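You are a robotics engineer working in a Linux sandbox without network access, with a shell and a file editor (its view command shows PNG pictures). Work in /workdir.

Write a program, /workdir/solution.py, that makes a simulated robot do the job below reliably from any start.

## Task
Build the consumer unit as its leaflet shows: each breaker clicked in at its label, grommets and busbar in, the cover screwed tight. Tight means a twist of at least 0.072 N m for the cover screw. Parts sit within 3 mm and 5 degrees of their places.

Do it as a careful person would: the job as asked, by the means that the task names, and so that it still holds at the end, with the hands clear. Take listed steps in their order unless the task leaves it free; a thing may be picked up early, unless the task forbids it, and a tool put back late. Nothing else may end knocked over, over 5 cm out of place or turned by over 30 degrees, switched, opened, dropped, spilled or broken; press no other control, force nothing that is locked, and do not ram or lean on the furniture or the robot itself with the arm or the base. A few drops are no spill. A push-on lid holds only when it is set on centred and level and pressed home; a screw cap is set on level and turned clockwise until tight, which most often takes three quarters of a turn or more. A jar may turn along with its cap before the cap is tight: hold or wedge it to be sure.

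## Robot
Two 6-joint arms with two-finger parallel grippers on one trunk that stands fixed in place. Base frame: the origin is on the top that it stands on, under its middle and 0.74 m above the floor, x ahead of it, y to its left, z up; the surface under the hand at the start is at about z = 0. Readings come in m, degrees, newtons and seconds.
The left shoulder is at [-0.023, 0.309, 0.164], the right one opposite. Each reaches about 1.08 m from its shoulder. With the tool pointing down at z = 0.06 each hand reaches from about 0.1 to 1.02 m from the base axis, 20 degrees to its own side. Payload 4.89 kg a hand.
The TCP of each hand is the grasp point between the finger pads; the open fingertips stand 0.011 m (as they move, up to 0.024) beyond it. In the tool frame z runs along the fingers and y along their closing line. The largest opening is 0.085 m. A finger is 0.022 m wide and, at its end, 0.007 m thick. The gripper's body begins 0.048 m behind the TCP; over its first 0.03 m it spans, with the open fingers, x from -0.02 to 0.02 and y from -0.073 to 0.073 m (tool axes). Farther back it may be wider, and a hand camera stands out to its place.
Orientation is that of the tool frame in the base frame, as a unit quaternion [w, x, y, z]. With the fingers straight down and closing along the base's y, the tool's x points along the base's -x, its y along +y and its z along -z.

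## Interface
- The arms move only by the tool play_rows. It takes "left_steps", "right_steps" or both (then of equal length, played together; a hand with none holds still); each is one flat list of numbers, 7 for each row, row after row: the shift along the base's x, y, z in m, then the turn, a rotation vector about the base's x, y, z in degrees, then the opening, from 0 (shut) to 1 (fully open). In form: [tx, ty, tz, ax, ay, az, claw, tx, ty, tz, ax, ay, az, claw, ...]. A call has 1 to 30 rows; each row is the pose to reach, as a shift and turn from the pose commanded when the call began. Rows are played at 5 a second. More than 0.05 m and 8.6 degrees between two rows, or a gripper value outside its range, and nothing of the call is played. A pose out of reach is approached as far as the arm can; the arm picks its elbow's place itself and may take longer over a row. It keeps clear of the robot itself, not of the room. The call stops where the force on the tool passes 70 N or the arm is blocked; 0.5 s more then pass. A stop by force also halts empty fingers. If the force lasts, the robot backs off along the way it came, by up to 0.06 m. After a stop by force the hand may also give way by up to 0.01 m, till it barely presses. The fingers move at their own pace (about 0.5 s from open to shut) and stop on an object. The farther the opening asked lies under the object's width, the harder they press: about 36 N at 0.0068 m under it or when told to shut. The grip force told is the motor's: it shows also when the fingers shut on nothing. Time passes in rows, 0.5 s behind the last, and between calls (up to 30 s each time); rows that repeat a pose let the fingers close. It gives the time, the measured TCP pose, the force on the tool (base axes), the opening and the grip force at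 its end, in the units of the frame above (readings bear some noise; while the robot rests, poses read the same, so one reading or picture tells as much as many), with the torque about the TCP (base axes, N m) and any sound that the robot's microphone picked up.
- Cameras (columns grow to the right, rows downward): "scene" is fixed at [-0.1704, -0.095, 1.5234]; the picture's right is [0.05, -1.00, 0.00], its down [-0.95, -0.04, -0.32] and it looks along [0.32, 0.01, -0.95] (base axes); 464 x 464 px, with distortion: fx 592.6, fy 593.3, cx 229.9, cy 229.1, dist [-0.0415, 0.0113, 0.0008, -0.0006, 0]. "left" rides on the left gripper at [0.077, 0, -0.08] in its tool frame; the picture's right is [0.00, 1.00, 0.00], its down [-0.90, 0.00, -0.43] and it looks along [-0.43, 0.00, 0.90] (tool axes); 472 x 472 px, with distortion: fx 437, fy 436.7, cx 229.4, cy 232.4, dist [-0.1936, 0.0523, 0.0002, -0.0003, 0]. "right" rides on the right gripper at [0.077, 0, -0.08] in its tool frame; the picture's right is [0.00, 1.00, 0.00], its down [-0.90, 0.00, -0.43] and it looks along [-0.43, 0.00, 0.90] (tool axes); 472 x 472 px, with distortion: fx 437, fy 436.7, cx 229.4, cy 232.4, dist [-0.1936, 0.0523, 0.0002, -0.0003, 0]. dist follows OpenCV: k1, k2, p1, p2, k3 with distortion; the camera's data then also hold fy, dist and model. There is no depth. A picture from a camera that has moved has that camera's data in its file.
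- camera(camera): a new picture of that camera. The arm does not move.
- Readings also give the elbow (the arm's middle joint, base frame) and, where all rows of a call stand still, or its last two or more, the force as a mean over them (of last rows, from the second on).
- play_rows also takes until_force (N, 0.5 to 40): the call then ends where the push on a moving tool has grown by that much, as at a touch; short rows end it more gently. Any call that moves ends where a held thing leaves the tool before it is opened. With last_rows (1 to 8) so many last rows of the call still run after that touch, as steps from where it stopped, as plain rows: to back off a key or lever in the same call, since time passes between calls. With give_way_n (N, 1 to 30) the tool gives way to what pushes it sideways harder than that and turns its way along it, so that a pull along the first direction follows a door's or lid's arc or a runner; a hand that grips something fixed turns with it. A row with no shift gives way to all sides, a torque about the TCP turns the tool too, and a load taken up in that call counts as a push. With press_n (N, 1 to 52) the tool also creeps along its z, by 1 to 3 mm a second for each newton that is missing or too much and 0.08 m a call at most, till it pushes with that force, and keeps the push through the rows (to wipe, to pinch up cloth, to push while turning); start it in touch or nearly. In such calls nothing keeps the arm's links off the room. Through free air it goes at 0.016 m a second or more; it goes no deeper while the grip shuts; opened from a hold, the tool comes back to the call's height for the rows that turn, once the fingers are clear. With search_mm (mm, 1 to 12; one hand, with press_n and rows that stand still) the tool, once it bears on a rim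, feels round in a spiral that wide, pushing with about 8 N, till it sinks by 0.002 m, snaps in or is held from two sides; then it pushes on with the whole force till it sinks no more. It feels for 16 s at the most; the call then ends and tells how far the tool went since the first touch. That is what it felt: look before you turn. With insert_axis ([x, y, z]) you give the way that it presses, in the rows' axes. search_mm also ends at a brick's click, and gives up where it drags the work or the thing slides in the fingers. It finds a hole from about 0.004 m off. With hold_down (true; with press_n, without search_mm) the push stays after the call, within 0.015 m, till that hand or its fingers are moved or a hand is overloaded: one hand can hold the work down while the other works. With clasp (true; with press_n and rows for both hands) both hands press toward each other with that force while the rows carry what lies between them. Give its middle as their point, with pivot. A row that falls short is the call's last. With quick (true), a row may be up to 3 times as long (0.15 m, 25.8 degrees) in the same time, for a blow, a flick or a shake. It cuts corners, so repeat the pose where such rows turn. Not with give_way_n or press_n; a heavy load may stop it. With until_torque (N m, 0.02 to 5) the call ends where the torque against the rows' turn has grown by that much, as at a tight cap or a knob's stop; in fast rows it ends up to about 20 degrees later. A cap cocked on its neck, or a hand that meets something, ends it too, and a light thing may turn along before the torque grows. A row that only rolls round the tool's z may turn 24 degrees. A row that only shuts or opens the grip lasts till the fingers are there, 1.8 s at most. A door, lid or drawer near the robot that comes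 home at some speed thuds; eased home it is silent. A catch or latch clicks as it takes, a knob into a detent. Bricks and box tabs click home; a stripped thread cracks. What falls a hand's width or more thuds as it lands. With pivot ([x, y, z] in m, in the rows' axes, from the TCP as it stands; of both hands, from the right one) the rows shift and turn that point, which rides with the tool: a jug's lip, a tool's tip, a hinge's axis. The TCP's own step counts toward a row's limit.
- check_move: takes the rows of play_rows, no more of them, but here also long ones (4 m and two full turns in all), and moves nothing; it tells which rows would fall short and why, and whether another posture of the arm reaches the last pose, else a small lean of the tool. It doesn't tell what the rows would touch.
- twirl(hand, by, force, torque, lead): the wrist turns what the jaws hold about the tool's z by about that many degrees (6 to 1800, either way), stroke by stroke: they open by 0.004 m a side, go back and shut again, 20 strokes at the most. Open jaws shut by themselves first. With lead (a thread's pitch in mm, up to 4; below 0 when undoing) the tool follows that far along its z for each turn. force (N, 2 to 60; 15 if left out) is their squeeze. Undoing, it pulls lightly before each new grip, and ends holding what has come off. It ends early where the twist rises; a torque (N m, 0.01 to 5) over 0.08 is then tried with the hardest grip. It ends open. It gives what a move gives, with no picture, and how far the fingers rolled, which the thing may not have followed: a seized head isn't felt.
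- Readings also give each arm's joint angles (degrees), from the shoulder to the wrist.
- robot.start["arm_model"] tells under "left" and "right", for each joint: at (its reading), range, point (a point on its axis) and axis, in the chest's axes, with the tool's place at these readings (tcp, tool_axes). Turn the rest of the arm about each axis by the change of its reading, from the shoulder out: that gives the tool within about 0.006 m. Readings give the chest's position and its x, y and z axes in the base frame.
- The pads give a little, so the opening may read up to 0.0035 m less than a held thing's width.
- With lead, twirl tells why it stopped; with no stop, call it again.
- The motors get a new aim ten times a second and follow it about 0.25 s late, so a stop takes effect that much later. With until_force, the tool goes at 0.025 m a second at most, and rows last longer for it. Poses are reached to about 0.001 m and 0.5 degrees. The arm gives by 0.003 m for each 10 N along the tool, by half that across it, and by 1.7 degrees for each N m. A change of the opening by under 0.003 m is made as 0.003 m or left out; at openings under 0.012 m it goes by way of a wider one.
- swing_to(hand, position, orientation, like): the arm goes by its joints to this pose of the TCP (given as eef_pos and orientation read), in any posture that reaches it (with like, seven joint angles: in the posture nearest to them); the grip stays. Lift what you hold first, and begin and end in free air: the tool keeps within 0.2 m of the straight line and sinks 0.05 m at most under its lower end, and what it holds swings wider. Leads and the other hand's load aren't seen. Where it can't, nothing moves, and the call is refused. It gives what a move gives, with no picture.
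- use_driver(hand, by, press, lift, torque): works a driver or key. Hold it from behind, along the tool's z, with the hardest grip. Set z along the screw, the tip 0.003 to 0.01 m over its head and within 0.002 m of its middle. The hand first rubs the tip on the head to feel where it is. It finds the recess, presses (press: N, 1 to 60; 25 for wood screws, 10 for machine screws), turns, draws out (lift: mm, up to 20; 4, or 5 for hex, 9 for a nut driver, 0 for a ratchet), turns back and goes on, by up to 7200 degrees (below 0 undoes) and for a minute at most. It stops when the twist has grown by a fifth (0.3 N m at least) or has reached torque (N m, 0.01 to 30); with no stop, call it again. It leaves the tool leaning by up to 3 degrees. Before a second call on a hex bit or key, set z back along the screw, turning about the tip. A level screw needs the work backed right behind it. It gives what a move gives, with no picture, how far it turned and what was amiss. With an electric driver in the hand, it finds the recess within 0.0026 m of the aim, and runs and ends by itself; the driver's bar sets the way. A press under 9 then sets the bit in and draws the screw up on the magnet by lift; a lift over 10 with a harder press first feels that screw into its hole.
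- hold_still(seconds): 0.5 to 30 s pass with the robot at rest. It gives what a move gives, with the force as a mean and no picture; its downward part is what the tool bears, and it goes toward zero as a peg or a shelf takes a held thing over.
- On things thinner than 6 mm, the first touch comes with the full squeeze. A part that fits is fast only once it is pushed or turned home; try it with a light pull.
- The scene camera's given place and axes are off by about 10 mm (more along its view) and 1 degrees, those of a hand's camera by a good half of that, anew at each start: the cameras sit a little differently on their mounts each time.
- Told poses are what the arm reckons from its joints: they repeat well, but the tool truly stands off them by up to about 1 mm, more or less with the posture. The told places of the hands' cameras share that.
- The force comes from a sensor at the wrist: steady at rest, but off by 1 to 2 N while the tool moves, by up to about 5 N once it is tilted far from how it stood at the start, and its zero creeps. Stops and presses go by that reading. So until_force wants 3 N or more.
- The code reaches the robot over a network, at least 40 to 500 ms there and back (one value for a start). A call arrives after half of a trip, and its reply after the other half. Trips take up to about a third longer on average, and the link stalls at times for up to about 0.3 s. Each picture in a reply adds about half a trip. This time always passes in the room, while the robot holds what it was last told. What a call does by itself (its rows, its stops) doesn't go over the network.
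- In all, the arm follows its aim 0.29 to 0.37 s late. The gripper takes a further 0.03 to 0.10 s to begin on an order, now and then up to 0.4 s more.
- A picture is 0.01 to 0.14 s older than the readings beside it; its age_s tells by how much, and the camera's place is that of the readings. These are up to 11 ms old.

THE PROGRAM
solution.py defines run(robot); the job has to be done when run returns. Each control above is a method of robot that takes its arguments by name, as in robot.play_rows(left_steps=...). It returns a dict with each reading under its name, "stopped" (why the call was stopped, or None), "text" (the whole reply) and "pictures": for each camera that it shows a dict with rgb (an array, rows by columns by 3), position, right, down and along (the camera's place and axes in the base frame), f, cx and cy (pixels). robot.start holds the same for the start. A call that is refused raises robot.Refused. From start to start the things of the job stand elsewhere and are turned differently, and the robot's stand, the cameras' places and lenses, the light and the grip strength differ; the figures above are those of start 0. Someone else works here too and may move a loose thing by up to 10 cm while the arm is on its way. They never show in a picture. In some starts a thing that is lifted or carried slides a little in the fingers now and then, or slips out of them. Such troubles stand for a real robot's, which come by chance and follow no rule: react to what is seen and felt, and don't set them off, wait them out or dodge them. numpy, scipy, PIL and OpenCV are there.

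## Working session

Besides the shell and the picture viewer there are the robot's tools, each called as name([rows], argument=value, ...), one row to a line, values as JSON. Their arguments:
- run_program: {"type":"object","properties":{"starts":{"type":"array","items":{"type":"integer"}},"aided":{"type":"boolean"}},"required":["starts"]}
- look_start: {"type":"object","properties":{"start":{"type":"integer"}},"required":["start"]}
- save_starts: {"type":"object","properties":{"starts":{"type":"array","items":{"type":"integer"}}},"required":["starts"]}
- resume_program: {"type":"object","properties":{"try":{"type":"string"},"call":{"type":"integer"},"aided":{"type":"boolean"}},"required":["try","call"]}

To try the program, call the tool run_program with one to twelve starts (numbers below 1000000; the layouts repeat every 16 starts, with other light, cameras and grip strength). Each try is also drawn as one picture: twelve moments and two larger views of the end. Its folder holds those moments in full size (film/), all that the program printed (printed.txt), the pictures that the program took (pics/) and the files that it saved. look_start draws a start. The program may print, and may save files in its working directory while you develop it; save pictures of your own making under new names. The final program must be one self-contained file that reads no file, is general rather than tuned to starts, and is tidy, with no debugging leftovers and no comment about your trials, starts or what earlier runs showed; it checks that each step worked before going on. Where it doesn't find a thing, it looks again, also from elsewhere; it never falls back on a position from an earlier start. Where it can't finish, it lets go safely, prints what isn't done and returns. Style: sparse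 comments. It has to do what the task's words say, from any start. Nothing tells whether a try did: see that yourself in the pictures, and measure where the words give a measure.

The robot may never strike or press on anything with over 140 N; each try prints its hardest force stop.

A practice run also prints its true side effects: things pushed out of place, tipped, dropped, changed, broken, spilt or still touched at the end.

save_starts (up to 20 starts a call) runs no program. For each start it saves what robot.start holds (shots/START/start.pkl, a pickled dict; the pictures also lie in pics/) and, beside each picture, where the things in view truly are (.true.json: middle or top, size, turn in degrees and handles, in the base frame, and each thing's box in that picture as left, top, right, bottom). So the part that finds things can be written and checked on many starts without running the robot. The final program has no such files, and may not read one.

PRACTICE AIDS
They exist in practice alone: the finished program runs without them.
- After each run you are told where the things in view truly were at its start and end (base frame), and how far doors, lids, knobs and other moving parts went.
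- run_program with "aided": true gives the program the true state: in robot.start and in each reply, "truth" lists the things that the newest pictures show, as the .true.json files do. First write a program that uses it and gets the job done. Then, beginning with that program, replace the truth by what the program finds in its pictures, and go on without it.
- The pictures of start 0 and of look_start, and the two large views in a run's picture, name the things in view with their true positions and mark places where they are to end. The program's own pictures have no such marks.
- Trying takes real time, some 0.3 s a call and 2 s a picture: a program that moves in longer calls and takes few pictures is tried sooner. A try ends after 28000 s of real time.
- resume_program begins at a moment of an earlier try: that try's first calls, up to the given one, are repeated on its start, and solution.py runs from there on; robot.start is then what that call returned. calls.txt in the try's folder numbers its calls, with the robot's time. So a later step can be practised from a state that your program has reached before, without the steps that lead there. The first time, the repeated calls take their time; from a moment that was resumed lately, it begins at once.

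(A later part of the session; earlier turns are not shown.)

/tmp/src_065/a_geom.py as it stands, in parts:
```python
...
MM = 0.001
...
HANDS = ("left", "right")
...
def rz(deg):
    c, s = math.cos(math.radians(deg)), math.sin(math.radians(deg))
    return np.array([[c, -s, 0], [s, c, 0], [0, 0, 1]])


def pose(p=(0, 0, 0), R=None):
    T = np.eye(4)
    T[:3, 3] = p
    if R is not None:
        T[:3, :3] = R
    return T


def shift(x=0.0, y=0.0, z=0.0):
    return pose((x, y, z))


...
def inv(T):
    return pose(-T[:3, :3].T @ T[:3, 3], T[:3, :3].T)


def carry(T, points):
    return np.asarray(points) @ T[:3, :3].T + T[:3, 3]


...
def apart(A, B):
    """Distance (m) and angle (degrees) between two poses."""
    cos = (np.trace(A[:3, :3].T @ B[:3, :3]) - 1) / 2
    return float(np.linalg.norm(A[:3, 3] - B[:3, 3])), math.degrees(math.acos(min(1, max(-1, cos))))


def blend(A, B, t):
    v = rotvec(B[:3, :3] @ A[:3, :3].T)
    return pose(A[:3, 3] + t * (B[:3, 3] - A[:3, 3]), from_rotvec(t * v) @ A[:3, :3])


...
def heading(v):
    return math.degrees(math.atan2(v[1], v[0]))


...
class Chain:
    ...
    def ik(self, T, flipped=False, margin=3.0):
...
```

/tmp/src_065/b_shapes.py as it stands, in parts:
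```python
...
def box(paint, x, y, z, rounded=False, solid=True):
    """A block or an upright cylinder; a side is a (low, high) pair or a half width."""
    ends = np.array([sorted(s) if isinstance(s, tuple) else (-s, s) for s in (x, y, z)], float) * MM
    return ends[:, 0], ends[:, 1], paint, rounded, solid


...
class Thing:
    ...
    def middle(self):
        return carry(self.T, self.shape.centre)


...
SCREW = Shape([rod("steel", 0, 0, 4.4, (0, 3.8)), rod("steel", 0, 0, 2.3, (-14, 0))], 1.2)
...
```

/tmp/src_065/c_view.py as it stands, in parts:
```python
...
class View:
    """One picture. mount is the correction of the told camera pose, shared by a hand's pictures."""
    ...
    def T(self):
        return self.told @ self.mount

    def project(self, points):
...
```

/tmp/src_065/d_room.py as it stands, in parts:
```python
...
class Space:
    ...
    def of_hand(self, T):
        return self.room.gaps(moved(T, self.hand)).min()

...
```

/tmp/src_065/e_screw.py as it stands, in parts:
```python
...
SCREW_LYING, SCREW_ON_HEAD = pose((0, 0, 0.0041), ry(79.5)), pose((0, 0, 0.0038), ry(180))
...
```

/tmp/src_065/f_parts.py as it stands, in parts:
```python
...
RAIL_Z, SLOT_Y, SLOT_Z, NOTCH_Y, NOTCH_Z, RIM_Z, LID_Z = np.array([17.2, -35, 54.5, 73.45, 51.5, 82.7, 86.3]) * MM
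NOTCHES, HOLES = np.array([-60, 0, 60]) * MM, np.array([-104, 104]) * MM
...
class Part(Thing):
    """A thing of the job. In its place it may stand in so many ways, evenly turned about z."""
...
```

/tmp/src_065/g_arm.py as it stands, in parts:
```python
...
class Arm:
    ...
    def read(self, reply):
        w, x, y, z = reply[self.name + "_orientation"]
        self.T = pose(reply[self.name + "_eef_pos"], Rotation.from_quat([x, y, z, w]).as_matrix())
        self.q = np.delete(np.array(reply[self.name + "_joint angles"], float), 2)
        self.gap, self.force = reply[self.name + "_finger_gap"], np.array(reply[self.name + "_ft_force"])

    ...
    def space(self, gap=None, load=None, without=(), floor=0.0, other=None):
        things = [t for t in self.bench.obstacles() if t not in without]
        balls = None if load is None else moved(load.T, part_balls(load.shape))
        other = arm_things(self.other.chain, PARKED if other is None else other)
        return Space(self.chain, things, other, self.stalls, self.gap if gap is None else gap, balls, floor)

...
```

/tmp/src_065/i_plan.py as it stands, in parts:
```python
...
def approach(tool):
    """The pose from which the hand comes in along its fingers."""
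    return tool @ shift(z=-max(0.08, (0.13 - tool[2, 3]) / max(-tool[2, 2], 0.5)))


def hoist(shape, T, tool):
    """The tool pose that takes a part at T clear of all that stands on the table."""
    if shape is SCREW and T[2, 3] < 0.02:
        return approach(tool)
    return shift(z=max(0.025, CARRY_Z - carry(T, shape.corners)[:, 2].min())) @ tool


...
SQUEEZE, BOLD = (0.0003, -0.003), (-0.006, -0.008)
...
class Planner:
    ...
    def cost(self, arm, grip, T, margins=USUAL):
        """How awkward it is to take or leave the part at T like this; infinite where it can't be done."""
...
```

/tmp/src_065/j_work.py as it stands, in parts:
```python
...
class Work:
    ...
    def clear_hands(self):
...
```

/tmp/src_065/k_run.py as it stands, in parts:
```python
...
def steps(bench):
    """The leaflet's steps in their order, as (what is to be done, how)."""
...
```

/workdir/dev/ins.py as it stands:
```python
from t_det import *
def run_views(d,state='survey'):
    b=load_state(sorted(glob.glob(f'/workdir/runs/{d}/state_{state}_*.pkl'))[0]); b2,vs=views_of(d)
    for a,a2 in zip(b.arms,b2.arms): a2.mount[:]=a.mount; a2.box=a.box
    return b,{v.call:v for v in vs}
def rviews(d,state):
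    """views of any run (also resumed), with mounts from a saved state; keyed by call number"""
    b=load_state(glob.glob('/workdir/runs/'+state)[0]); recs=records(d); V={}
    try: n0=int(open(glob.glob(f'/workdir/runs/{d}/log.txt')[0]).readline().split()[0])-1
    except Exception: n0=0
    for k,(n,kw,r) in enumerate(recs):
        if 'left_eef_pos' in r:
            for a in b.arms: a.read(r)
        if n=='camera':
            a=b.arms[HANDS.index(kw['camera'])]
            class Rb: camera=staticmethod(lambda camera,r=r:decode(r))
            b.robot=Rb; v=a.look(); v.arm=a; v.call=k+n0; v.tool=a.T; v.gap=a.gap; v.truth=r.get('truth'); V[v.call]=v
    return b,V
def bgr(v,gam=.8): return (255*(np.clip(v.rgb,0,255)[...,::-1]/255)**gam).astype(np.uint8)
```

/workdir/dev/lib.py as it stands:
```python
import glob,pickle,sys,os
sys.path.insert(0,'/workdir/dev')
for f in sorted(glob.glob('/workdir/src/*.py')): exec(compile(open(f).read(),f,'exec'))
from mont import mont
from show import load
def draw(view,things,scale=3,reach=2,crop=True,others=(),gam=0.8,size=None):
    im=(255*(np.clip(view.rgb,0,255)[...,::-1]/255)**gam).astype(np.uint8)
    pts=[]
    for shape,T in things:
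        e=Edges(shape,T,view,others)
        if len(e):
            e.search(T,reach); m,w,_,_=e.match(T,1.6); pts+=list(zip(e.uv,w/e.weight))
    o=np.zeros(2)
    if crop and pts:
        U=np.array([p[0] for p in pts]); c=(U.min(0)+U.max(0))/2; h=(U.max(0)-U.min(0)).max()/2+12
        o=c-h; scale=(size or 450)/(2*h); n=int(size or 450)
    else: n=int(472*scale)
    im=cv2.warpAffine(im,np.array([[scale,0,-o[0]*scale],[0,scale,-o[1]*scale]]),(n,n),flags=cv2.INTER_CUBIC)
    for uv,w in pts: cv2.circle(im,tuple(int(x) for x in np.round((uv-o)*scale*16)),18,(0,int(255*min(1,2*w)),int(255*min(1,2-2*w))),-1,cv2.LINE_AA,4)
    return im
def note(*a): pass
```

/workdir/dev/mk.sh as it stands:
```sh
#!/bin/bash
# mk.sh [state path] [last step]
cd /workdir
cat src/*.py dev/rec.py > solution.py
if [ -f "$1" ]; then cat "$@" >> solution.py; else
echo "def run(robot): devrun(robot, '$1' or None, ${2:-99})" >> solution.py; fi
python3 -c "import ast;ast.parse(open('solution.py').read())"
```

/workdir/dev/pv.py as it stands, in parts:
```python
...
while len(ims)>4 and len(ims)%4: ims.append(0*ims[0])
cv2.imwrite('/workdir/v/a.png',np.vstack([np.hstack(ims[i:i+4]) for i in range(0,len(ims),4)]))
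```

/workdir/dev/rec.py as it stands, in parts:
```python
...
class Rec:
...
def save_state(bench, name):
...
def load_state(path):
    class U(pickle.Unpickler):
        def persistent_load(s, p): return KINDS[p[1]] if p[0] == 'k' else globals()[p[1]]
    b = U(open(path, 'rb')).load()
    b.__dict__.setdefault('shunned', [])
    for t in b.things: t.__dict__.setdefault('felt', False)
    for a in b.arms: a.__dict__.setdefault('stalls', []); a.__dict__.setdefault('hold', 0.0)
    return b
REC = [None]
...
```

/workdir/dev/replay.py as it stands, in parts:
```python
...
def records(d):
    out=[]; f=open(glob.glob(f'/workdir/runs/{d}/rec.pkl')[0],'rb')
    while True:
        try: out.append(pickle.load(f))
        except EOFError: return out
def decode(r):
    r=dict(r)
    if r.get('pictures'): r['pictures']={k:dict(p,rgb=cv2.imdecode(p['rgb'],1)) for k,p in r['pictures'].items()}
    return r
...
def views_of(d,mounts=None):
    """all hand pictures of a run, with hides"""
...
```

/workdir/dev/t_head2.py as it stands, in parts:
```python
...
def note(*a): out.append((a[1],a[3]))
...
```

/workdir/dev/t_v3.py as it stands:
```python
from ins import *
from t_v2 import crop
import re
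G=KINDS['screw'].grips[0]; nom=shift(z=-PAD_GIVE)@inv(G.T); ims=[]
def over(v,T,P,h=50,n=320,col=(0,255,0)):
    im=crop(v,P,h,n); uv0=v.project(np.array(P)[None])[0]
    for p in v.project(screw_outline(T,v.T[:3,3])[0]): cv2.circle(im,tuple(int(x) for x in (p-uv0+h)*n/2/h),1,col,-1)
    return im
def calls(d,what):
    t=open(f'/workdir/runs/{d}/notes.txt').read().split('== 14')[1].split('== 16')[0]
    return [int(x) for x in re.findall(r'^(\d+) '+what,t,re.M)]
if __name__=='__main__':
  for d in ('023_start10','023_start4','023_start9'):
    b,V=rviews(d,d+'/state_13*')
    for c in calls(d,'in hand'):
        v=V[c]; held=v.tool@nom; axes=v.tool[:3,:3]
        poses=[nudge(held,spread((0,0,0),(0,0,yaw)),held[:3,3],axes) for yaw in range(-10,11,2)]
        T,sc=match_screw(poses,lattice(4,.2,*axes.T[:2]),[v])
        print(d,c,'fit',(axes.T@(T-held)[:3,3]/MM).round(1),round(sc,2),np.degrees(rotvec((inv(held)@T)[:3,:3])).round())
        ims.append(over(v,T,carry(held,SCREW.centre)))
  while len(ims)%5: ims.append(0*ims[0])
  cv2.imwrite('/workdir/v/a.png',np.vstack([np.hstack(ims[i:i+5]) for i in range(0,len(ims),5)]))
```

```bash
cd /workdir; ls runs/067_start192; cat > dev/x192.py <<'E'

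def patched(path):
    b = load_state(glob.glob('/workdir/runs/' + path)[0])
    k = 0
    for t in b.things:
        if t.name == 'grommet': t.T, t.done = b.box.T @ shift(NOTCHES[k], NOTCH_Y, NOTCH_Z), True; k += 1
        if t.name in b.labels: t.T, t.done = b.box.T @ shift(b.labels[t.name], 0, RAIL_Z), True
        if t.name == 'busbar': t.T, t.done = b.box.T @ shift(0, SLOT_Y, SLOT_Z), True
        if t.name == 'cover': t.T, t.done = b.box.T @ shift(z=RIM_Z), True
    return b
def run(robot):
    r = REC[0] = Rec(robot, 418); b = patched('067_start192/state_00*'); b.robot = r
    for a in b.arms: a.read(robot.start); a.opening = a.gap
    save_state(b, '13')
    try:
        for k, (name, step) in list(enumerate(steps(b)))[14:16]:
            note('==', k, name); step(); save_state(b, '%02d' % k)
    except Trouble as e: note('== FAILED', e); print('FAILED', e)
    Work(b).clear_hands()
E
dev/mk.sh dev/x192.py; cat runs/067_start192/notes.txt | tail; python3 - <<'E'
import sys; sys.path.insert(0,'/workdir/dev')
import os; os.chdir('/workdir/dev')
from replay import *
b=load_state(glob.glob('/workdir/runs/067_start192/state_00*')[0])
print([a.chain.base for a in b.arms], b.specks)
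for t in b.things: print(t.name, t.middle.round(3), t.shape.half.max(0).round(3), round(heading(t.T[:3,0])))
E
```

```text
calls.txt
film
film.png
log.txt
notes.txt
pics
printed.txt
rec.pkl
solution.py
state_00_49.pkl
0 == 0 finding the parts 0 0
49    best
49    best
49    best
49    best
49    best
49 driver 0.69
49    best
49    best
49 == DONE 90 99 61 373
[array([0.06  , 0.4199, 0.    ]), array([ 0.06  , -0.4201,  0.    ])] [array([0.174     , 0.46876106, 0.003     ]), array([ 0.458     , -0.38323894,  0.003     ]), array([0.13      , 0.23276106, 0.003     ]), array([ 0.21      , -0.12723894,  0.003     ])]
box [ 0.355 -0.015  0.041] [0.136 0.085 0.034] -90
cover [0.377 0.267 0.015] [0.116 0.026 0.008] -91
rack [0.211 0.079 0.008] [0.17  0.016 0.007] -90
holder [0.216 0.324 0.007] [0.04  0.014 0.008] -90
leaflet [0.672 0.09  0.079] [0.213 0.162 0.095] -86
block [ 0.493 -0.272  0.035] [0.052 0.035 0.035] -72
driver [ 0.487 -0.274  0.116] [0.021 0.026 0.053] -73
fan breaker [ 0.187 -0.237  0.04 ] [0.009 0.041 0.02 ] -96
socket breaker [ 0.371 -0.321  0.041] [0.009 0.041 0.02 ] -83
oven breaker [ 0.184 -0.325  0.041] [0.009 0.041 0.02 ] -95
hob breaker [ 0.436 -0.181  0.04 ] [0.009 0.041 0.02 ] -83
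blanking piece [ 0.234 -0.376  0.036] [0.009 0.041 0.02 ] 74
lighting breaker [ 0.303 -0.24   0.04 ] [0.009 0.041 0.02 ] -104
earth leakage breaker [ 0.184 -0.152  0.018] [0.018 0.041 0.02 ] 52
main switch [ 0.484 -0.408  0.018] [0.018 0.041 0.02 ] 116
foreign [ 0.627 -0.557  0.042] [0.031 0.038 0.042] 90
foreign [0.324 0.536 0.042] [0.098 0.07  0.042] 4
grommet [0.249 0.208 0.015] [0.017 0.002 0.015] -46
grommet [0.085 0.134 0.014] [0.017 0.002 0.015] -62
grommet [0.176 0.102 0.015] [0.017 0.002 0.015] -144
busbar [0.122 0.029 0.014] [0.053 0.004 0.006] 97
```

resume_program(try="066_start192", call=418, aided=true)

```text
start 192: the program ran to its end; ended at 1409 s after 32 calls; force stops 0; side effects: none; picture: runs/068_start192/film.png
truly, at the start (base frame, m): comb busbar middle [0.121, 0.03, 0.014], turned 97.0 degrees; cable grommet middle [0.248, 0.208, 0.015], turned -46.0 degrees; cable grommet middle [0.084, 0.134, 0.015], turned -62.0 degrees; cable grommet middle [0.175, 0.102, 0.015], turned 36.0 degrees; consumer unit cover middle [0.376, 0.268, 0.013], turned -92.0 degrees; main switch middle [0.485, -0.407, 0.018], turned 166.0 degrees; earth leakage breaker middle [0.183, -0.152, 0.018], turned 86.0 degrees; oven breaker middle [0.184, -0.325, 0.041], turned -94.0 degrees; hob breaker middle [0.436, -0.18, 0.041], turned -83.0 degrees; socket breaker middle [0.371, -0.32, 0.041], turned -82.0 degrees; fan breaker middle [0.188, -0.236, 0.041], turned -96.0 degrees; lighting breaker middle [0.303, -0.24, 0.041], turned -104.0 degrees; blanking piece middle [0.235, -0.376, 0.036], turned -106.0 degrees; electric cross screwdriver middle [0.492, -0.271, 0.159], turned -72.0 degrees; way bar (green end pushed in: it drives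 in; red: o middle [0.488, -0.273, 0.108], slid to 0.005 (shut -0.005, open 0.005); electric cross screwdriver shaft middle [0.493, -0.271, 0.055], turned to 0.0 degrees (shut 0.0, open 360.0)
truly, at the end (base frame, m): consumer unit cover middle [0.355, -0.015, 0.09], turned -90.0 degrees; main switch middle [0.355, 0.057, 0.058], turned -90.0 degrees; earth leakage breaker middle [0.355, 0.021, 0.058], turned -90.0 degrees; oven breaker middle [0.355, -0.006, 0.058], turned -90.0 degrees; hob breaker middle [0.355, -0.024, 0.058], turned -90.0 degrees; socket breaker middle [0.355, -0.042, 0.058], turned -90.0 degrees; fan breaker middle [0.355, -0.06, 0.058], turned -90.0 degrees; lighting breaker middle [0.355, -0.078, 0.058], turned -90.0 degrees; blanking piece middle [0.355, -0.096, 0.053], turned 90.0 degrees; cover screw middle [0.176, 0.471, 0.003], turned -19.0 degrees; cover screw middle [0.131, 0.235, 0.003], turned 109.0 degrees
truly, parts that move: way bar (green end pushed in: it drives in; red: o slides from -5 (shut) to 5 (open) mm: 5 at the start, 5 to 5 on the way, 5 at the end; electric cross screwdriver shaft turns from 0 (shut) to 360 (open) degrees: 0 at the start, 0 to 0 on the way, 0 at the end
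FAILED no hand can get at the screw
```

```bash
cd /workdir; cat runs/068_start192/notes.txt | grep -v lying; cut -c1-420 runs/068_start192/log.txt
```

```text
418 == 14 screw 1
425 speck [0.17, 0.47, 0.0] 0.79
425 plan screw right False 13.73 0.87
427 locate screw 0.78 [0.0, 0.0, 0.0] 0.0 
430 locate screw 0.79 [0.9, -0.3, 0.0] 0.0 
431 STALL [65.8, 63.7, 41.9, 105.7, 60.4, -90.1] [65.9, 64.1, 41.5, 105.6, 60.2, -90.1]
431 TROUBLE the right hand fell short
432 plan screw right False 13.28 0.87
435 locate screw 0.77 [0.0, 0.0, 0.0] 0.0 
438 locate screw 0.81 [-1.3, 1.1, 0.0] 0.0 
439 STALL [65.8, 63.9, 41.5, 105.4, 60.3, 90.0] [65.9, 64.2, 41.3, 105.5, 60.1, 90.0]
439 TROUBLE the right hand fell short
440 plan screw left False 18.07 0.5
444 locate screw 0.77 [0.0, 0.0, 0.0] 0.0 
447 locate screw 0.73 [1.3, -4.9, 0.0] 0.0 
448 STALL [1.3, 6.6, 152.6, 112.5, 133.5, -33.1] [1.2, 6.7, 152.9, 113.2, 133.6, -33.4]
448 TROUBLE the left hand fell short
449 == FAILED no hand can get at the screw
419 1286.3 play_rows left 22 {} [-0.1059, 0.2492, 0.5841] [-0.5, -0.5, -0.4] 0.0216 
420 1293.7 play_rows right 30 {} [0.3841, 0.3006, 0.3391] [-0.2, -1.0, 0.6] 0.0852 
421 1296.7 play_rows right 11 {} [0.1955, 0.4572, 0.1264] [0.3, -0.1, 0.3] 0.0852 
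422 1296.7 camera right 0 {'camera': 'right'}    taken
423 1302.9 play_rows right 25 {} [0.2287, 0.4379, 0.1296] [0.6, -0.1, 0.6] 0.0852 
424 1304.3 play_rows right 3 {} [0.2303, 0.4347, 0.1253] [0.2, 0.0, 0.7] 0.0852 
425 1304.3 camera right 0 {'camera': 'right'}    taken
426 1314.0 play_rows right 3 {} [0.2301, 0.4464, 0.1302] [0.5, -0.5, -0.2] 0.0268 
427 1314.0 camera right 0 {'camera': 'right'}    taken
428 1317.9 play_rows right 7 {'until_force': 20} [0.2031, 0.4581, 0.0786] [0.8, -0.2, 0.5] 0.0268 
429 1320.7 play_rows right 10 {'until_force': 6} [0.1824, 0.4677, 0.0411] [0.3, -0.4, 0.5] 0.0268 
430 1320.7 camera right 0 {'camera': 'right'}    taken
431 1323.1 play_rows right 8 {'until_force': 6} [0.1801, 0.4676, 0.0365] [0.2, -0.6, 0.9] 0.0268 
432 1328.2 play_rows right 11 {'until_force': 30} [0.2301, 0.4466, 0.1304] [0.5, 0.1, -0.2] 0.0268 
433 1339.3 play_rows right 22 {} [0.2311, 0.4465, 0.1653] [0.6, -0.1, 0.1] 0.0268 
434 1341.5 play_rows right 7 {} [0.2304, 0.4456, 0.1298] [0.8, -0.1, 0.5] 0.0268 
435 1341.5 camera right 0 {'camera': 'right'}    taken
436 1345.4 play_rows right 7 {'until_force': 20} [0.2034, 0.4578, 0.0796] [0.8, 0.3, 0.4] 0.0268 
437 1348.2 play_rows right 10 {'until_force': 6} [0.1834, 0.4675, 0.0405] [0.6, -0.2, -0.2] 0.0268 
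438 1348.2 camera right 0 {'camera': 'right'}    taken
439 1350.7 play_rows right 9 {'until_force': 6} [0.1808, 0.4681, 0.0362] [0.5, -0.4, 0.7] 0.0268 
440 1355.8 play_rows right 11 {'until_force': 30} [0.2298, 0.4458, 0.1299] [0.2, 0.0, 0.0] 0.0268 
441 1368.8 play_rows right 30 {} [-0.0922, -0.1789, 0.6194] [0.3, 0.1, 0.1] 0.0268 
442 1370.6 play_rows right 5 {} [-0.1066, -0.2482, 0.5841] [0.3, -0.3, -0.3] 0.0268 
443 1375.5 play_rows left 19 {} [0.2939, 0.3076, 0.1304] [1.7, -5.2, 0.0] 0.0264 
444 1375.5 camera left 0 {'camera': 'left'}    taken
445 1383.3 play_rows left 17 {'until_force': 20} [0.215, 0.416, 0.0526] [2.3, -5.5, 0.1] 0.0264 
446 1386.1 play_rows left 10 {'until_force': 6} [0.1929, 0.4469, 0.0296] [2.4, -5.7, 0.2] 0.0264 
447 1386.1 camera left 0 {'camera': 'left'}    taken
448 1388.8 play_rows left 7 {'until_force': 6} [0.1893, 0.4499, 0.0265] [2.4, -5.3, 0.2] 0.0264 
449 1397.8 play_rows left 21 {'until_force': 30} [0.2936, 0.3078, 0.13] [1.9, -4.9, -0.5] 0.0264 
450 1408.5 play_rows left 21 {} [-0.1064, 0.2496, 0.5844] [-0.1, -0.5, -0.5] 0.0264 
```

```bash
cd /workdir; grep -l check_move dev/*.py; grep -l check_move runs/*/log.txt | head; for f in dev/t_self.py dev/t_stall.py dev/t_sdata.py; do echo "## $f"; head -30 $f | cut -c1-220; done; grep -h check_move runs/*/log.txt | cut -c1-500 | shuf -n 12 --random-source=solution.py
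```

```text
dev/e1.py
dev/fake.py
runs/011_start10/log.txt
## dev/t_self.py
from ins import *
for name,k in KINDS.items():
    S=Solids([Thing('p',k.plain if name not in (1,2) else breaker_shape(name,'red'),pose())]) 
    for i,g in enumerate(k.grips):
        o=min(S.gaps(moved(g.T@shift(z=-b),hand_balls(g.opening))).min() for b in (0,.005,.01,.02,.04))
        c=S.gaps(moved(g.T,hand_balls(g.width-.002))).min()
        if o<.002 or c<-.0016: print(name,i,'open',round(o/MM,1),'closed',round(c/MM,1),'w',g.width,'op',round(g.opening,4),'z',g.T[:3,2].round(2),'p',(g.T[:3,3]/MM).round(1))
## dev/t_stall.py
from ins import *
import re
b=load_state(glob.glob('/workdir/runs/022_start0/state_13*')[0])
def pairs(a,q,oq,gap):
    T,upper,fore,wrist=arm_balls(a.chain,q); hand=moved(T,hand_balls(gap)); own=arm_things(a.chain,q); oth=arm_things(a.other.chain,oq)
    N='foot housing upper fore elbow wristtube knuckle gripper'.split(); out=[]
    for gn,g in (('hand',hand),('wrist',wrist),('fore',fore),('upper',upper)):
        T_=[('o.'+n,t) for n,t in zip(N,oth)]+[('mastfoot',MAST[0]),('mast',MAST[1])]
        if gn in('hand','wrist'): T_+=[(n,t) for n,t in zip(N[:3],own)]
        if gn=='hand': T_+=[('fore',own[3])]
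        for n,t in T_:
            d=Solids([t]).gaps(g)+np.where(g[:,3]>.015,.007,0)-SELF_MARGIN; out.append((round(d.min()/MM),gn,int(d.argmin()),n))
    return sorted(out)[:3]
for d in sorted(os.listdir('/workdir/runs')):
    if not os.path.exists(f'/workdir/runs/{d}/rec.pkl') or int(d[:3])<(int(sys.argv[1]) if sys.argv[1:] else 0): continue
    for k,(n,kw,r) in enumerate(records(d)):
        m=re.search(r'(left|right) hand out of reach.*',r.get('text',''))
        if m and n=='play_rows':
            for a in b.arms: a.read(r)
            a=b.arms[HANDS.index(m[1])]; print(d,k,m[1],a.q.round().astype(int).tolist(),round(a.gap,3),pairs(a,a.q,a.other.q,a.gap)[:2],pairs(a,a.q,a.other.q,.085)[:1])
## dev/t_sdata.py
from t_v3 import *
out=[]
rest=pose(-carry(SCREW_LYING,SCREW.centre)*[1,1,0])@SCREW_LYING
for d in sorted(os.listdir('/workdir/runs')):
    if not d[:3].isdigit() or int(d[:3])<22 or not os.path.exists(f'/workdir/runs/{d}/rec.pkl'): continue
    src=open(f'/workdir/runs/{d}/solution.py').read()
    m=re.findall(r"'(\d+_start\d+/state_[^']*)'",src)
    st=d+'/state_00*' if glob.glob(f'/workdir/runs/{d}/state_00*') else (m[-1] if m else None)
    if not st: print(d,'no state'); continue
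    try: b,V=rviews(d,st)
    except Exception as e: print(d,e); continue
    n=0
    for c,v in V.items():
        for t in v.truth or []:
            if t['name']=='cover screw' and t['centre'][2]<.006 and abs(t['tilt']-80)<3:
                P=np.array(t['centre']); dist=np.linalg.norm(v.T[:3,3]-P)
                if dist<.26 and v.sees(P[None],b.things if False else (),25)[0]:
                    out.append((d,c,v,t,dist)); n+=1
    print(d,n,end='; ')

pickle.dump([(d,c,dict(v.__dict__,arm=None,hides=[],truth=None,rgb=v.rgb.astype(np.float16)),t,dist) for d,c,v,t,dist in out],open('sdata.pkl','wb')); print(len(out))
16 10.1 check_move right 30 {}    right hand would fall short: row 26, 27, 28, 29, 30 (row 26: the arm would meet the other arm; short by 0.003 m and 0.0 degrees; no clear posture reaches the last pose from here)
38 24.8 check_move left 30 {}    left hand would fall short: row 11, 12, 13, 14, 15, 16, 17, 18, 19, 20, 21, 22, 23, 24, 25, 26, 27, 28, 29, 30 (row 11: the arm would meet the robot's body; short by 0.004 m and 0.0 degrees; no clear posture reaches the last pose from here)
36 24.8 check_move left 30 {}    left hand would fall short: row 19, 20, 21, 22, 23, 24, 25, 26, 27, 28, 29, 30 (row 19: the arm would meet the robot's body; short by 0.003 m and 0.0 degrees; no clear posture reaches the last pose from here)
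6 10.1 check_move right 30 {}    right hand would fall short: row 24, 25, 26, 27, 28, 29, 30 (row 24: the arm would meet the robot's body; short by 0.003 m and 0.0 degrees; no clear posture reaches the last pose from here)
30 24.8 check_move left 30 {}    left hand would fall short: row 3, 4, 5, 6, 7, 8, 9, 10, 11, 12, 13, 14, 15, 16, 17, 18, 19, 20, 21, 22, 23, 24, 25, 26, 27, 28, 29, 30 (row 3: the arm would meet the robot's body; short by 0.004 m and 0.0 degrees; no clear posture reaches the last pose from here)
15 10.1 check_move right 30 {}    right hand would fall short: row 16, 17, 18, 19, 20, 21, 22, 23, 24, 25, 26, 27, 28, 29, 30 (row 16: the arm would meet the robot's body; short by 0.004 m and 0.0 degrees; no clear posture reaches the last pose from here)
10 10.1 check_move right 30 {}    right hand would fall short: row 1, 2, 3, 4, 5, 6, 7, 8, 9, 10, 11, 12, 13, 14, 15, 16, 17, 18, 19, 20, 21, 22, 23, 24, 25, 26, 27, 28, 29, 30 (row 1: joint 6 at its end (1 is at the shoulder); short by 0.205 m and 60.0 degrees; no clear posture reaches the last pose from here)
34 24.8 check_move left 30 {}    left hand would fall short: row 16, 17, 18, 19, 20, 21, 22, 23, 24, 25, 26, 27, 28, 29, 30 (row 16: the arm would meet the robot's body; short by 0.004 m and 0.0 degrees; no clear posture reaches the last pose from here)
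19 10.1 check_move right 30 {}    right hand would fall short: row 18, 19, 20, 21, 22, 23, 24, 25, 26, 27, 28, 29, 30 (row 18: the arm would meet the other arm; short by 0.004 m and 0.0 degrees; no clear posture reaches the last pose from here)
7 10.1 check_move right 30 {}    right hand would fall short: row 19, 20, 21, 22, 23, 24, 25, 26, 27, 28, 29, 30 (row 19: the arm would meet the robot's body; short by 0.003 m and 0.0 degrees; no clear posture reaches the last pose from here)
20 10.1 check_move right 30 {}    right hand would fall short: row 23, 24, 25, 26, 27, 28, 29, 30 (row 23: the arm would meet the robot's body; short by 0.004 m and 0.0 degrees; no clear posture reaches the last pose from here)
21 10.1 check_move right 30 {}    right hand would fall short: row 1, 2, 3, 4, 5, 6, 7, 8, 9, 10, 11, 12, 13, 14, 15, 16, 17, 18, 19, 20, 21, 22, 23, 24, 25, 26, 27, 28, 29, 30 (row 1: joint 6 at its end (1 is at the shoulder); short by 0.206 m and 72.0 degrees; no clear posture reaches the last pose from here)
```

```bash
cd /workdir/dev; cat t_why2.py | head -40; cat > t_192.py <<'E'
from replay import *
b=load_state(glob.glob('/workdir/runs/068_start192/state_13*')[0])
p=Part('screw',72)
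R=records('068_start192')
tr=[t for n,k,r in R for t in r.get('truth') or [] if t['name']=='cover screw' and t['centre'][1]>.4][0]; print(tr)
bb,V=views_of('068_start192')
for v in V: v.mount=b.arms[HANDS.index(v.arm.name)].mount
p.T=pose(np.array(tr['centre'])*[1,1,0],rz(float(sys.argv[1])))@pose(-carry(SCREW_LYING,SCREW.centre)*[1,1,0])@SCREW_LYING
print(p.T[:3,2]); b.things.append(p)
P=Planner(b,p); out=[]
for arm,g in P.holds:
    tool=p.T@g.T; top=hoist(p.shape,p.T,tool)
    way=[arm.chain.ik(Q,margin=5) for Q in (tool,blend(tool,top,0.025/apart(tool,top)[0]),top,approach(tool))]
    if any(q is None for q in way): continue
    gaps=np.min([P.space(arm,g.opening).gaps(q) for q in way],0)
    out.append((min(gaps[0]+.003,gaps[1]),arm.name,(gaps[:2]/MM).round(1),round(P.space(arm,g.opening).of_hand(tool)/MM,1),way[0].round(),tool[:3,2].round(2),round(g.width/MM,1),round(P.cost(arm,g,p.T,BOLD),1)))
for o in sorted(out,key=lambda o:-o[0])[:40]: print(*o[1:])
E
export OMP_NUM_THREADS=1 OPENBLAS_NUM_THREADS=1; python3 t_192.py 161; python3 t_192.py 71 | head -3
```

```text
from ins import *
np.set_printoptions(suppress=True,precision=3,linewidth=170)
def why(b,part,arm,grip,T):
    tool=T@grip.T
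    if tool[2,2]>-0.05: return 'up'
    sp=arm.space(grip.opening,without=[part])
    way=[arm.chain.ik(P,margin=5) for P in (tool,blend(tool,hoist(part.shape,T,tool),.025/apart(tool,hoist(part.shape,T,tool))[0]),hoist(part.shape,T,tool),approach(tool))]
    if any(q is None for q in way): return 'ik'+''.join('x' if q is None else '.' for q in way)
    if any(q[2]<18 or not 14<q[4]<166 for q in way): return 'sing'
    if np.ptp(way,axis=0).max()>70: return 'jump'
    g=np.array([sp.gaps(q) for q in way]).min(0)
    def dist(t):
        return min(Solids([t]).gaps(np.r_[moved(arm.chain.fk(q),sp.hand),*arm_balls(arm.chain,q)[1:]]).min() for q in way)
    w=min([t for t in b.obstacles() if t is not part],key=dist)
    return f'{w.name[:5]}{g[0]*1000:.0f}(hand {sp.of_hand(tool)*1000:.1f} jaw {sp.room.gaps(moved(tool, jaw_balls(grip.width, grip.opening))).min()*1000:.1f})'+(f' rob{g[1]*1000:.0f}' if g[1]<.005 else '')+(f' fl{g[2]*1000:.0f}' if g[2]<0 else '')
if __name__=='__main__':
  b=load_state(glob.glob('/workdir/runs/040_start83/state_14*')[0])
  p=Part('screw',24); p.T=pickle.load(open('/tmp/T83.pkl','rb')); b.things.append(p)
  print([(t.name,t.middle.round(2).tolist()) for t in b.things if not getattr(t,'done',0)])
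  g=[g for g in p.kind.grips if g.final][0]
  for a in b.arms:
    for k in range(24):
        T=b.box.T@shift(HOLES[1],0,LID_Z+STANDING)@turn(rz(15*k)); w=why(b,p,a,g,T)
        if not w.startswith('ik'): print(a.name,round(heading((T@g.T)[:3,2])),w)
{'name': 'cover screw', 'centre': [0.176, 0.471, 0.003], 'size': [0.009, 0.009, 0.018], 'yaw': -19.0, 'tilt': 80, 'foot_top_z': [-0.004, 0.011]}
{'name': 'cover screw', 'centre': [0.176, 0.471, 0.003], 'size': [0.009, 0.009, 0.018], 'yaw': -19.0, 'tilt': 80, 'foot_top_z': [-0.004, 0.011]}Traceback (most recent call last):
  File "/workdir/dev/t_192.py", line 6, in <module>
    bb,V=views_of('068_start192')
         ~~~~~~~~^^^^^^^^^^^^^^^^
  File "/workdir/dev/replay.py", line 30, in views_of
    R=Replay(d); b=Bench(R); out=[]
                   ~~~~~^^^
  File "/workdir/src/h_bench.py", line 33, in __init__
    self.arms = [Arm(self, name) for name in HANDS]
                 ~~~^^^^^^^^^^^^
  File "/workdir/src/g_arm.py", line 34, in __init__
    self.lens = inv(self.T) @ View(start["pictures"][name], self.mount).told
                                   ~~~~~~~~~~~~~~~~~^^^^^^
KeyError: 'right'
Traceback (most recent call last):
  File "/workdir/dev/t_192.py", line 6, in <module>
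    bb,V=views_of('068_start192')
         ~~~~~~~~^^^^^^^^^^^^^^^^
  File "/workdir/dev/replay.py", line 30, in views_of
    R=Replay(d); b=Bench(R); out=[]
                   ~~~~~^^^
  File "/workdir/src/h_bench.py", line 33, in __init__
    self.arms = [Arm(self, name) for name in HANDS]
                 ~~~^^^^^^^^^^^^
  File "/workdir/src/g_arm.py", line 34, in __init__
    self.lens = inv(self.T) @ View(start["pictures"][name], self.mount).told
                                   ~~~~~~~~~~~~~~~~~^^^^^^
KeyError: 'right'
```

```bash
cd /workdir/dev; sed -i '/views_of/d;/for v in V/d' t_192.py; export OMP_NUM_THREADS=1 OPENBLAS_NUM_THREADS=1; python3 t_192.py 161
```

```text
{'name': 'cover screw', 'centre': [0.176, 0.471, 0.003], 'size': [0.009, 0.009, 0.018], 'yaw': -19.0, 'tilt': 80, 'foot_top_z': [-0.004, 0.011]}
[-0.92968578  0.32011649  0.18223553]
left [ 1.  -4.4] 1.0 [ -4.   7. 154. 115. 134. 147.] [-0.57  0.65 -0.5 ] 8.9 inf
left [ 1.  -4.4] 1.0 [ -4.   7. 154. 115. 134. -33.] [-0.57  0.65 -0.5 ] 8.9 7.1
right [ 4.9 -5. ] 4.9 [ 66.  67.  36. 101.  60. -95.] [-0.47  0.16 -0.87] 8.9 7.1
right [ 4.9 -5. ] 4.9 [ 66.  67.  36. 101.  60.  85.] [-0.47  0.16 -0.87] 8.9 7.1
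right [-8.3  2. ] -8.3 [ 64.  68.  38.  99.  50. -99.] [-0.61  0.21 -0.77] 8.9 inf
right [-8.3  2. ] -8.3 [64. 68. 38. 99. 50. 81.] [-0.61  0.21 -0.77] 8.9 inf
right [-8.3  2.7] -8.3 [ 64.  68.  38.  99.  50. -99.] [-0.61  0.21 -0.77] 8.9 inf
right [-8.3  2.7] -8.3 [64. 68. 38. 99. 50. 81.] [-0.61  0.21 -0.77] 8.9 inf
left [-8.3  2. ] -8.3 [-31. -12. 157. 116. 119. 138.] [-0.61  0.21 -0.77] 8.9 inf
left [-8.3  2. ] -8.3 [-31. -12. 157. 116. 119. -42.] [-0.61  0.21 -0.77] 8.9 inf
left [-8.3  2.7] -8.3 [-31. -12. 157. 116. 119. 138.] [-0.61  0.21 -0.77] 8.9 inf
left [-8.3  2.7] -8.3 [-31. -12. 157. 116. 119. -42.] [-0.61  0.21 -0.77] 8.9 inf
left [ 1.1 -5.5] 1.1 [ -4.   7. 154. 115. 134. 147.] [-0.57  0.65 -0.5 ] 8.9 inf
left [ 1.1 -5.5] 1.1 [ -4.   7. 154. 115. 134. -33.] [-0.57  0.65 -0.5 ] 8.9 8.1
right [ 4.9 -5.7] 4.9 [ 66.  67.  36. 101.  60. -95.] [-0.47  0.16 -0.87] 8.9 7.7
right [ 4.9 -5.7] 4.9 [ 66.  67.  36. 101.  60.  85.] [-0.47  0.16 -0.87] 8.9 7.7
right [-0.6 -8.6] -0.6 [ 62.  60.  68. 151.  44. -59.] [-0.5   0.58 -0.64] 8.9 inf
right [-0.6 -8.6] -0.6 [ 62.  60.  68. 151.  44. 121.] [-0.5   0.58 -0.64] 8.9 inf
right [-0.6 -9.9] -0.6 [ 62.  60.  68. 151.  44. 121.] [-0.5   0.58 -0.64] 8.9 inf
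right [-0.6 -9.9] -0.6 [ 62.  60.  68. 151.  44. -59.] [-0.5   0.58 -0.64] 8.9 inf
right [-14.2  -6.4] -14.2 [ 64.  62.  54. 122.  50. -80.] [-0.53  0.36 -0.77] 8.9 inf
right [-14.2  -6.4] -14.2 [ 64.  62.  54. 122.  50. 100.] [-0.53  0.36 -0.77] 8.9 inf
right [-14.2  -5.4] -14.2 [ 64.  62.  54. 122.  50. -80.] [-0.53  0.36 -0.77] 8.9 inf
right [-14.2  -5.4] -14.2 [ 64.  62.  54. 122.  50. 100.] [-0.53  0.36 -0.77] 8.9 inf
right [ -2.8 -11.5] -2.8 [ 66.  62.  49. 117.  61. -78.] [-0.41  0.28 -0.87] 8.9 inf
right [ -2.8 -11.5] -2.8 [ 66.  62.  49. 117.  61. 102.] [-0.41  0.28 -0.87] 8.9 inf
right [ -2.8 -12.6] -2.8 [ 66.  62.  49. 117.  61. -78.] [-0.41  0.28 -0.87] 8.9 inf
right [ -2.8 -12.6] -2.8 [ 66.  62.  49. 117.  61. 102.] [-0.41  0.28 -0.87] 8.9 inf
right [-10.1 -12.8] -10.1 [ 65.  58.  64. 141.  54. -60.] [-0.42  0.49 -0.77] 8.9 inf
right [-10.1 -12.8] -10.1 [ 65.  58.  64. 141.  54. 120.] [-0.42  0.49 -0.77] 8.9 inf
left [-16.1   5.7] -16.1 [-12.   9. 149. 108. 129. 152.] [-0.72  0.48 -0.5 ] 8.9 inf
left [-16.1   5.7] -16.1 [-12.   9. 149. 108. 129. -28.] [-0.72  0.48 -0.5 ] 8.9 inf
left [-16.1   6.6] -16.1 [-12.   9. 149. 108. 129. 152.] [-0.72  0.48 -0.5 ] 8.9 inf
left [-16.1   6.6] -16.1 [-12.   9. 149. 108. 129. -28.] [-0.72  0.48 -0.5 ] 8.9 inf
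right [-16.1   5.7] -16.1 [ 59.  65.  59. 129.  30. -83.] [-0.72  0.48 -0.5 ] 8.9 inf
right [-16.1   5.7] -16.1 [ 59.  65.  59. 129.  30.  97.] [-0.72  0.48 -0.5 ] 8.9 inf
right [-16.1   6.6] -16.1 [ 59.  65.  59. 129.  30. -83.] [-0.72  0.48 -0.5 ] 8.9 inf
right [-16.1   6.6] -16.1 [ 59.  65.  59. 129.  30.  97.] [-0.72  0.48 -0.5 ] 8.9 inf
right [-10.1 -14.1] -10.1 [ 65.  58.  64. 141.  54. 120.] [-0.42  0.49 -0.77] 8.9 inf
right [-10.1 -14.1] -10.1 [ 65.  58.  64. 141.  54. -60.] [-0.42  0.49 -0.77] 8.9 inf
```

```bash
cd /workdir; cat src/e_heap.py; grep -n "def foreign" -A32 src/e_find.py
```

```text
# ---------------------------------------------------------------- seeing a part that lies anyhow

CUBE_TURNS = Rotation.create_group("O").as_matrix()


class Lines:
    """The straight edges in a picture that aren't those of known things, as the rays to their two ends."""

    def __init__(self, view, known):
        grey = np.uint8(255 * np.clip(view.rgb.mean(2) / 255, 0, 1) ** 0.7)
        ends = cv2.createLineSegmentDetector(cv2.LSD_REFINE_STD, 1.0, 0.6, 0.5).detect(grey)[0].reshape(-1, 2, 2)
        ends = ends[np.linalg.norm(ends[:, 0] - ends[:, 1], axis=1) > 11]
        taken = np.ascontiguousarray(~unveiled(view, view.hides + [t for t in known if t.shape is LEAFLET_BULK]), np.uint8)
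        for thing in known:
            edges = Edges(thing.shape, thing.T, view, [t for t in known if t is not thing])
            for point, along in zip(edges.P, edges.along * thing.shape.step / 2) if thing.shape.step < 0.1 else ():
                cv2.polylines(taken, [np.int32(8 * view.project(carry(thing.T, [point - along, point + along])))], False, 1, 3, shift=3)
        u, v = np.clip(np.round(np.linspace(ends[:, 0], ends[:, 1], 9)), 0, view.size - 1).astype(int).T
        self.eye, self.rays = view.T[:3, 3], view.rays(ends[taken[v, u].mean(1) < 0.7].astype(float)).reshape(-1, 2, 3)
        self.normals = unit(np.cross(self.rays[:, 0], self.rays[:, 1]))
        self.ways = self.rays[:, 1] - self.rays[:, 0]

    def overlap(self, spans, k):
        """The share of each span (two points) that runs beside line k."""
        t = ((unit(spans - self.eye) - self.rays[k, :1]) * self.ways[k, None]).sum(-1) / (self.ways[k, None] ** 2).sum(-1)
        return np.ptp(np.clip(t, 0, 1), axis=1) / (np.ptp(t, axis=1) + 1e-9)

    def support(self, spans):
        """How well the picture bears out each span."""
        miss = np.abs((spans - self.eye) @ self.normals.T).max(1)
        i, k = np.nonzero(miss < 0.003)
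        best = np.zeros(len(spans))
        np.maximum.at(best, i, np.exp(-(miss[i, k] / 0.002) ** 2) * np.minimum(1.5 * self.overlap(spans[i], k), 1))
        return best


def loose_edges(views, middle, reach, known):
    """Points along the edges that several pictures agree on and no known thing has, and their directions."""
    lines, solids, found = [Lines(view, known) for view in views], Solids(known), [np.zeros((0, 6))]
    for own in lines:
        others = [other for other in lines if other is not own]
        for rays, normal in zip(own.rays, own.normals):
            spans = []
            for other in others:
                k = np.flatnonzero((np.abs(other.normals @ normal) < 0.975) & (np.abs(other.normals @ rays.T) > 0.02).all(1))
                meets = own.eye + ((other.normals[k] @ (other.eye - own.eye))[:, None] / (other.normals[k] @ rays.T))[..., None] * rays
                spans.append(meets[(np.abs(meets[..., 2] - 0.09) < 0.095).all(1) & (other.overlap(meets, k) > 0.4)])
            spans = np.concatenate(spans)
            support = sum(other.support(spans) for other in others)
            if support.max(initial=0) > 2.1:
                a, b = spans[support.argmax()]
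                points = np.linspace(a, b, 2 + int(np.linalg.norm(b - a) / 0.003))
                free = np.minimum(points[:, 2], solids.gaps(np.c_[points, np.zeros(len(points))])) > 0.003
                free &= np.linalg.norm((points - middle)[:, :2], axis=1) < reach
                found.append(np.c_[points, np.tile(unit(b - a), (len(points), 1))][free])
    return np.hsplit(np.concatenate(found), 2)


def square_frames(along, most=5):
    """Rotations whose axes many of the directions follow; the chief directions are also tried on their own."""
    along, counts = np.unique(along, axis=0, return_counts=True)
    frames, fresh, cos = [], np.ones(len(along)), np.abs(along @ along.T)
    parallel = np.exp((cos - 1) / 0.003) * counts
    for k in range(most if len(along) else 0):
        first = (parallel @ fresh).argmax()
        second = (parallel @ (0.3 + fresh) * (cos[first] < 0.12)).argmax()
        frames += [aiming(along[first], Z + 0.01 * X) @ rz(a) for a in (0, 22, 45, 68) if k < 3]
        if cos[first, second] < 0.12:
            frames.append(aiming(along[first], along[second]))
            fresh *= 1 - 0.9 * (cos[second] > 0.99)
        fresh *= cos[first] < 0.99
    return frames


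def is_borne(shape, T, known):
    """Whether a part at T rests on the table or on something known, and isn't inside it."""
    balls = moved(T, part_balls(shape))
    return abs(min(balls[:, 2].min(), Solids([t for t in known if t.shape is not LEAFLET_BULK]).gaps(balls).min())) < 0.007


def dropped(shape, T, known):
    """Where a part at T comes to rest if it falls straight down."""
    balls, solids = moved(T, part_balls(shape)), Solids(known)
    falls = np.arange(0, balls[:, 2].min(), MM)
    caught = (fall - 0.003 for fall in falls if solids.gaps(balls - [0, 0, fall, 0]).min() < -0.0025)
    return shift(z=-next(caught, balls[:, 2].min())) @ T


def fallen_poses(shape, points, along, known, views):
    """Poses at which many of the points lie on the shape's edges, and that the views bear out best."""
    def shown(T):
        edges = filter(len, (Edges(shape, T, view, known) for view in views))
        return sum(e.search(T, 5).match(T, 4)[1].sum() - 0.35 * e.weight.sum() for e in edges)

    found = []
    for frame, cube in itertools.product(square_frames(along), CUBE_TURNS):
        R = frame @ cube
        votes = np.concatenate([((points @ R)[np.abs(along @ R[:, k]) > 0.985, None]
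                                 - shape.points[np.abs(shape.tangents[:, k]) > 0.999]).reshape(-1, 3) for k in range(3)])
        cells = np.round((votes - votes.min(0)) / 0.003).astype(int)
        size = cells.max(0) + 1
        tally = np.bincount(np.ravel_multi_index(cells.T, size), minlength=size.prod()).reshape(size)
        tally = ndimage.gaussian_filter(tally.astype(np.float32), 0.6, mode="constant", truncate=2)
        for _ in range(3):
            peak = np.array(np.unravel_index(tally.argmax(), size))
            found.append((tally.max(), pose(R @ (votes.min(0) + 0.003 * peak), R)))
            tally[tuple(slice(max(k - 2, 0), k + 3) for k in peak)] = 0
    poses = []
    for _, T in sorted(found, key=lambda f: -f[0]):
        if len(poses) < 120 and is_borne(shape, T, known) and not any(alike(shape, T, other) for other in poses):
            poses.append(T)
    poses = sorted(poses, key=shown)[-12:]
    slid = [T @ pose(mm * MM * axis) for T in poses[-4:] for axis in (X, Y, Z) for mm in (-27, -18, -9, 9, 18, 27)]
    return poses + sorted(slid, key=shown)[-3:]


def alike(shape, A, B):
    """Whether the shape fills the same room in both poses."""
    return np.linalg.norm(carry(A, shape.corners)[:, None] - carry(B, shape.corners), axis=2).min(1).max() < 0.004
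179:    def foreign(self, things):
180-        """Blocks around the coloured patches of the table that no known thing accounts for."""
181-        grid, coarse = self.grid(3, 0.01)
182-        seen, coloured = np.zeros((2, len(grid)))
183-        for view in self.views:
184-            free = view.sees(grid, things)
185-            if free.sum() > 100:
186-                colours = np.log(view.sample(view.project(grid[free]))[:, 0] + 8)
187-                hues = colours[:, [0, 2]] - colours[:, [1]]
188-                seen[free] += 1
189-                coloured[free] += np.linalg.norm(hues - np.median(hues, 0), axis=1) > 0.2
190-        mask = (self.spread_out(coloured > 0.7 * seen, coarse, 3) > 0.5).astype(np.uint8)
191-        mask = cv2.morphologyEx(mask, cv2.MORPH_OPEN, np.ones((7, 7), np.uint8))
192-        blocks = []
193-        for outline in cv2.findContours(mask, cv2.RETR_EXTERNAL, cv2.CHAIN_APPROX_SIMPLE)[0]:
194-            middle, size, yaw = cv2.minAreaRect(np.ascontiguousarray(outline[..., ::-1]))
195-            a, b = np.array(size) * CELL / 2 / MM
196-            if min(a, b) > 16:
197-                shape = Shape([box("wood", a + 3, b + 3, (0, 25)), box("wood", a - 15, b - 15, (0, 85))], 1000)
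198-                blocks.append(Thing("foreign", shape, pose([*(self.low + CELL * np.array(middle)), 0], rz(yaw))))
199-        return blocks
200-
201-
202-ROUGH = spread((20, 20, 10), (0.8, 0.8, 5))
203-
204-
205-def spot_box(view, around, reach, rest, span):
206-    """Where one picture, taken at its word, has the box. The camera may stand well off along its view."""
207-    fits, slid = [], copy.copy(view)
208-    for off in np.array([0, -13, 13, -26, 26]) * MM:
209-        slid.mount = view.mount @ shift(z=off)
210-        guesses = Survey([slid], around[:2] - reach - 0.15, around[:2] + reach + 0.15).sweep(BASE, rest, 3, span)
211-        fits += [fit(BASE, pose(-off * view.T[:3, 2]) @ T @ turn(rz(a)), [view], ROUGH, reaches=(8, 6, 4, 3, 2, 2))
```

```bash
cd /workdir/dev; cat > t_192b.py <<'E'
from replay import *
b=load_state(glob.glob('/workdir/runs/068_start192/state_13*')[0])
R=records('068_start192'); ims=[]
F=[t for t in b.things if t.name=='foreign' and t.middle[1]>0]
for n,k,r in R[1:]:
    if n=='camera':
        a=b.arms[HANDS.index(k['camera'])]; v=View(decode(r)['pictures'][a.name],a.mount); im=np.ascontiguousarray(np.uint8(v.rgb)[...,::-1])
        for t in F:
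            for m,h in zip(t.shape.mid,t.shape.half):
                C=np.array(list(itertools.product((-1,1),repeat=3)))
                for i in range(8):
                    for j in range(i):
                        if np.abs(C[i]-C[j]).sum()==2:
                            P=carry(t.T,m+h*np.linspace(C[i],C[j],30)); uv=v.project(P); ok=(np.abs(uv-236)<260).all(1)&(carry(inv(v.T),P)[:,2]>.03)&(np.abs(carry(inv(v.T),P)[:,:2]).max(1)<.8*carry(inv(v.T),P)[:,2])
                            for u in uv[ok]: cv2.circle(im,tuple(np.int32(u)),1,(0,255,255),-1)
        ims.append(im)
ims=[ims[i] for i in (0,1,5,6)]
cv2.imwrite('/workdir/v/a.png',np.vstack([np.hstack(ims[:2]),np.hstack(ims[2:])]))
E
python3 t_192b.py
```

```text
(no output)
```

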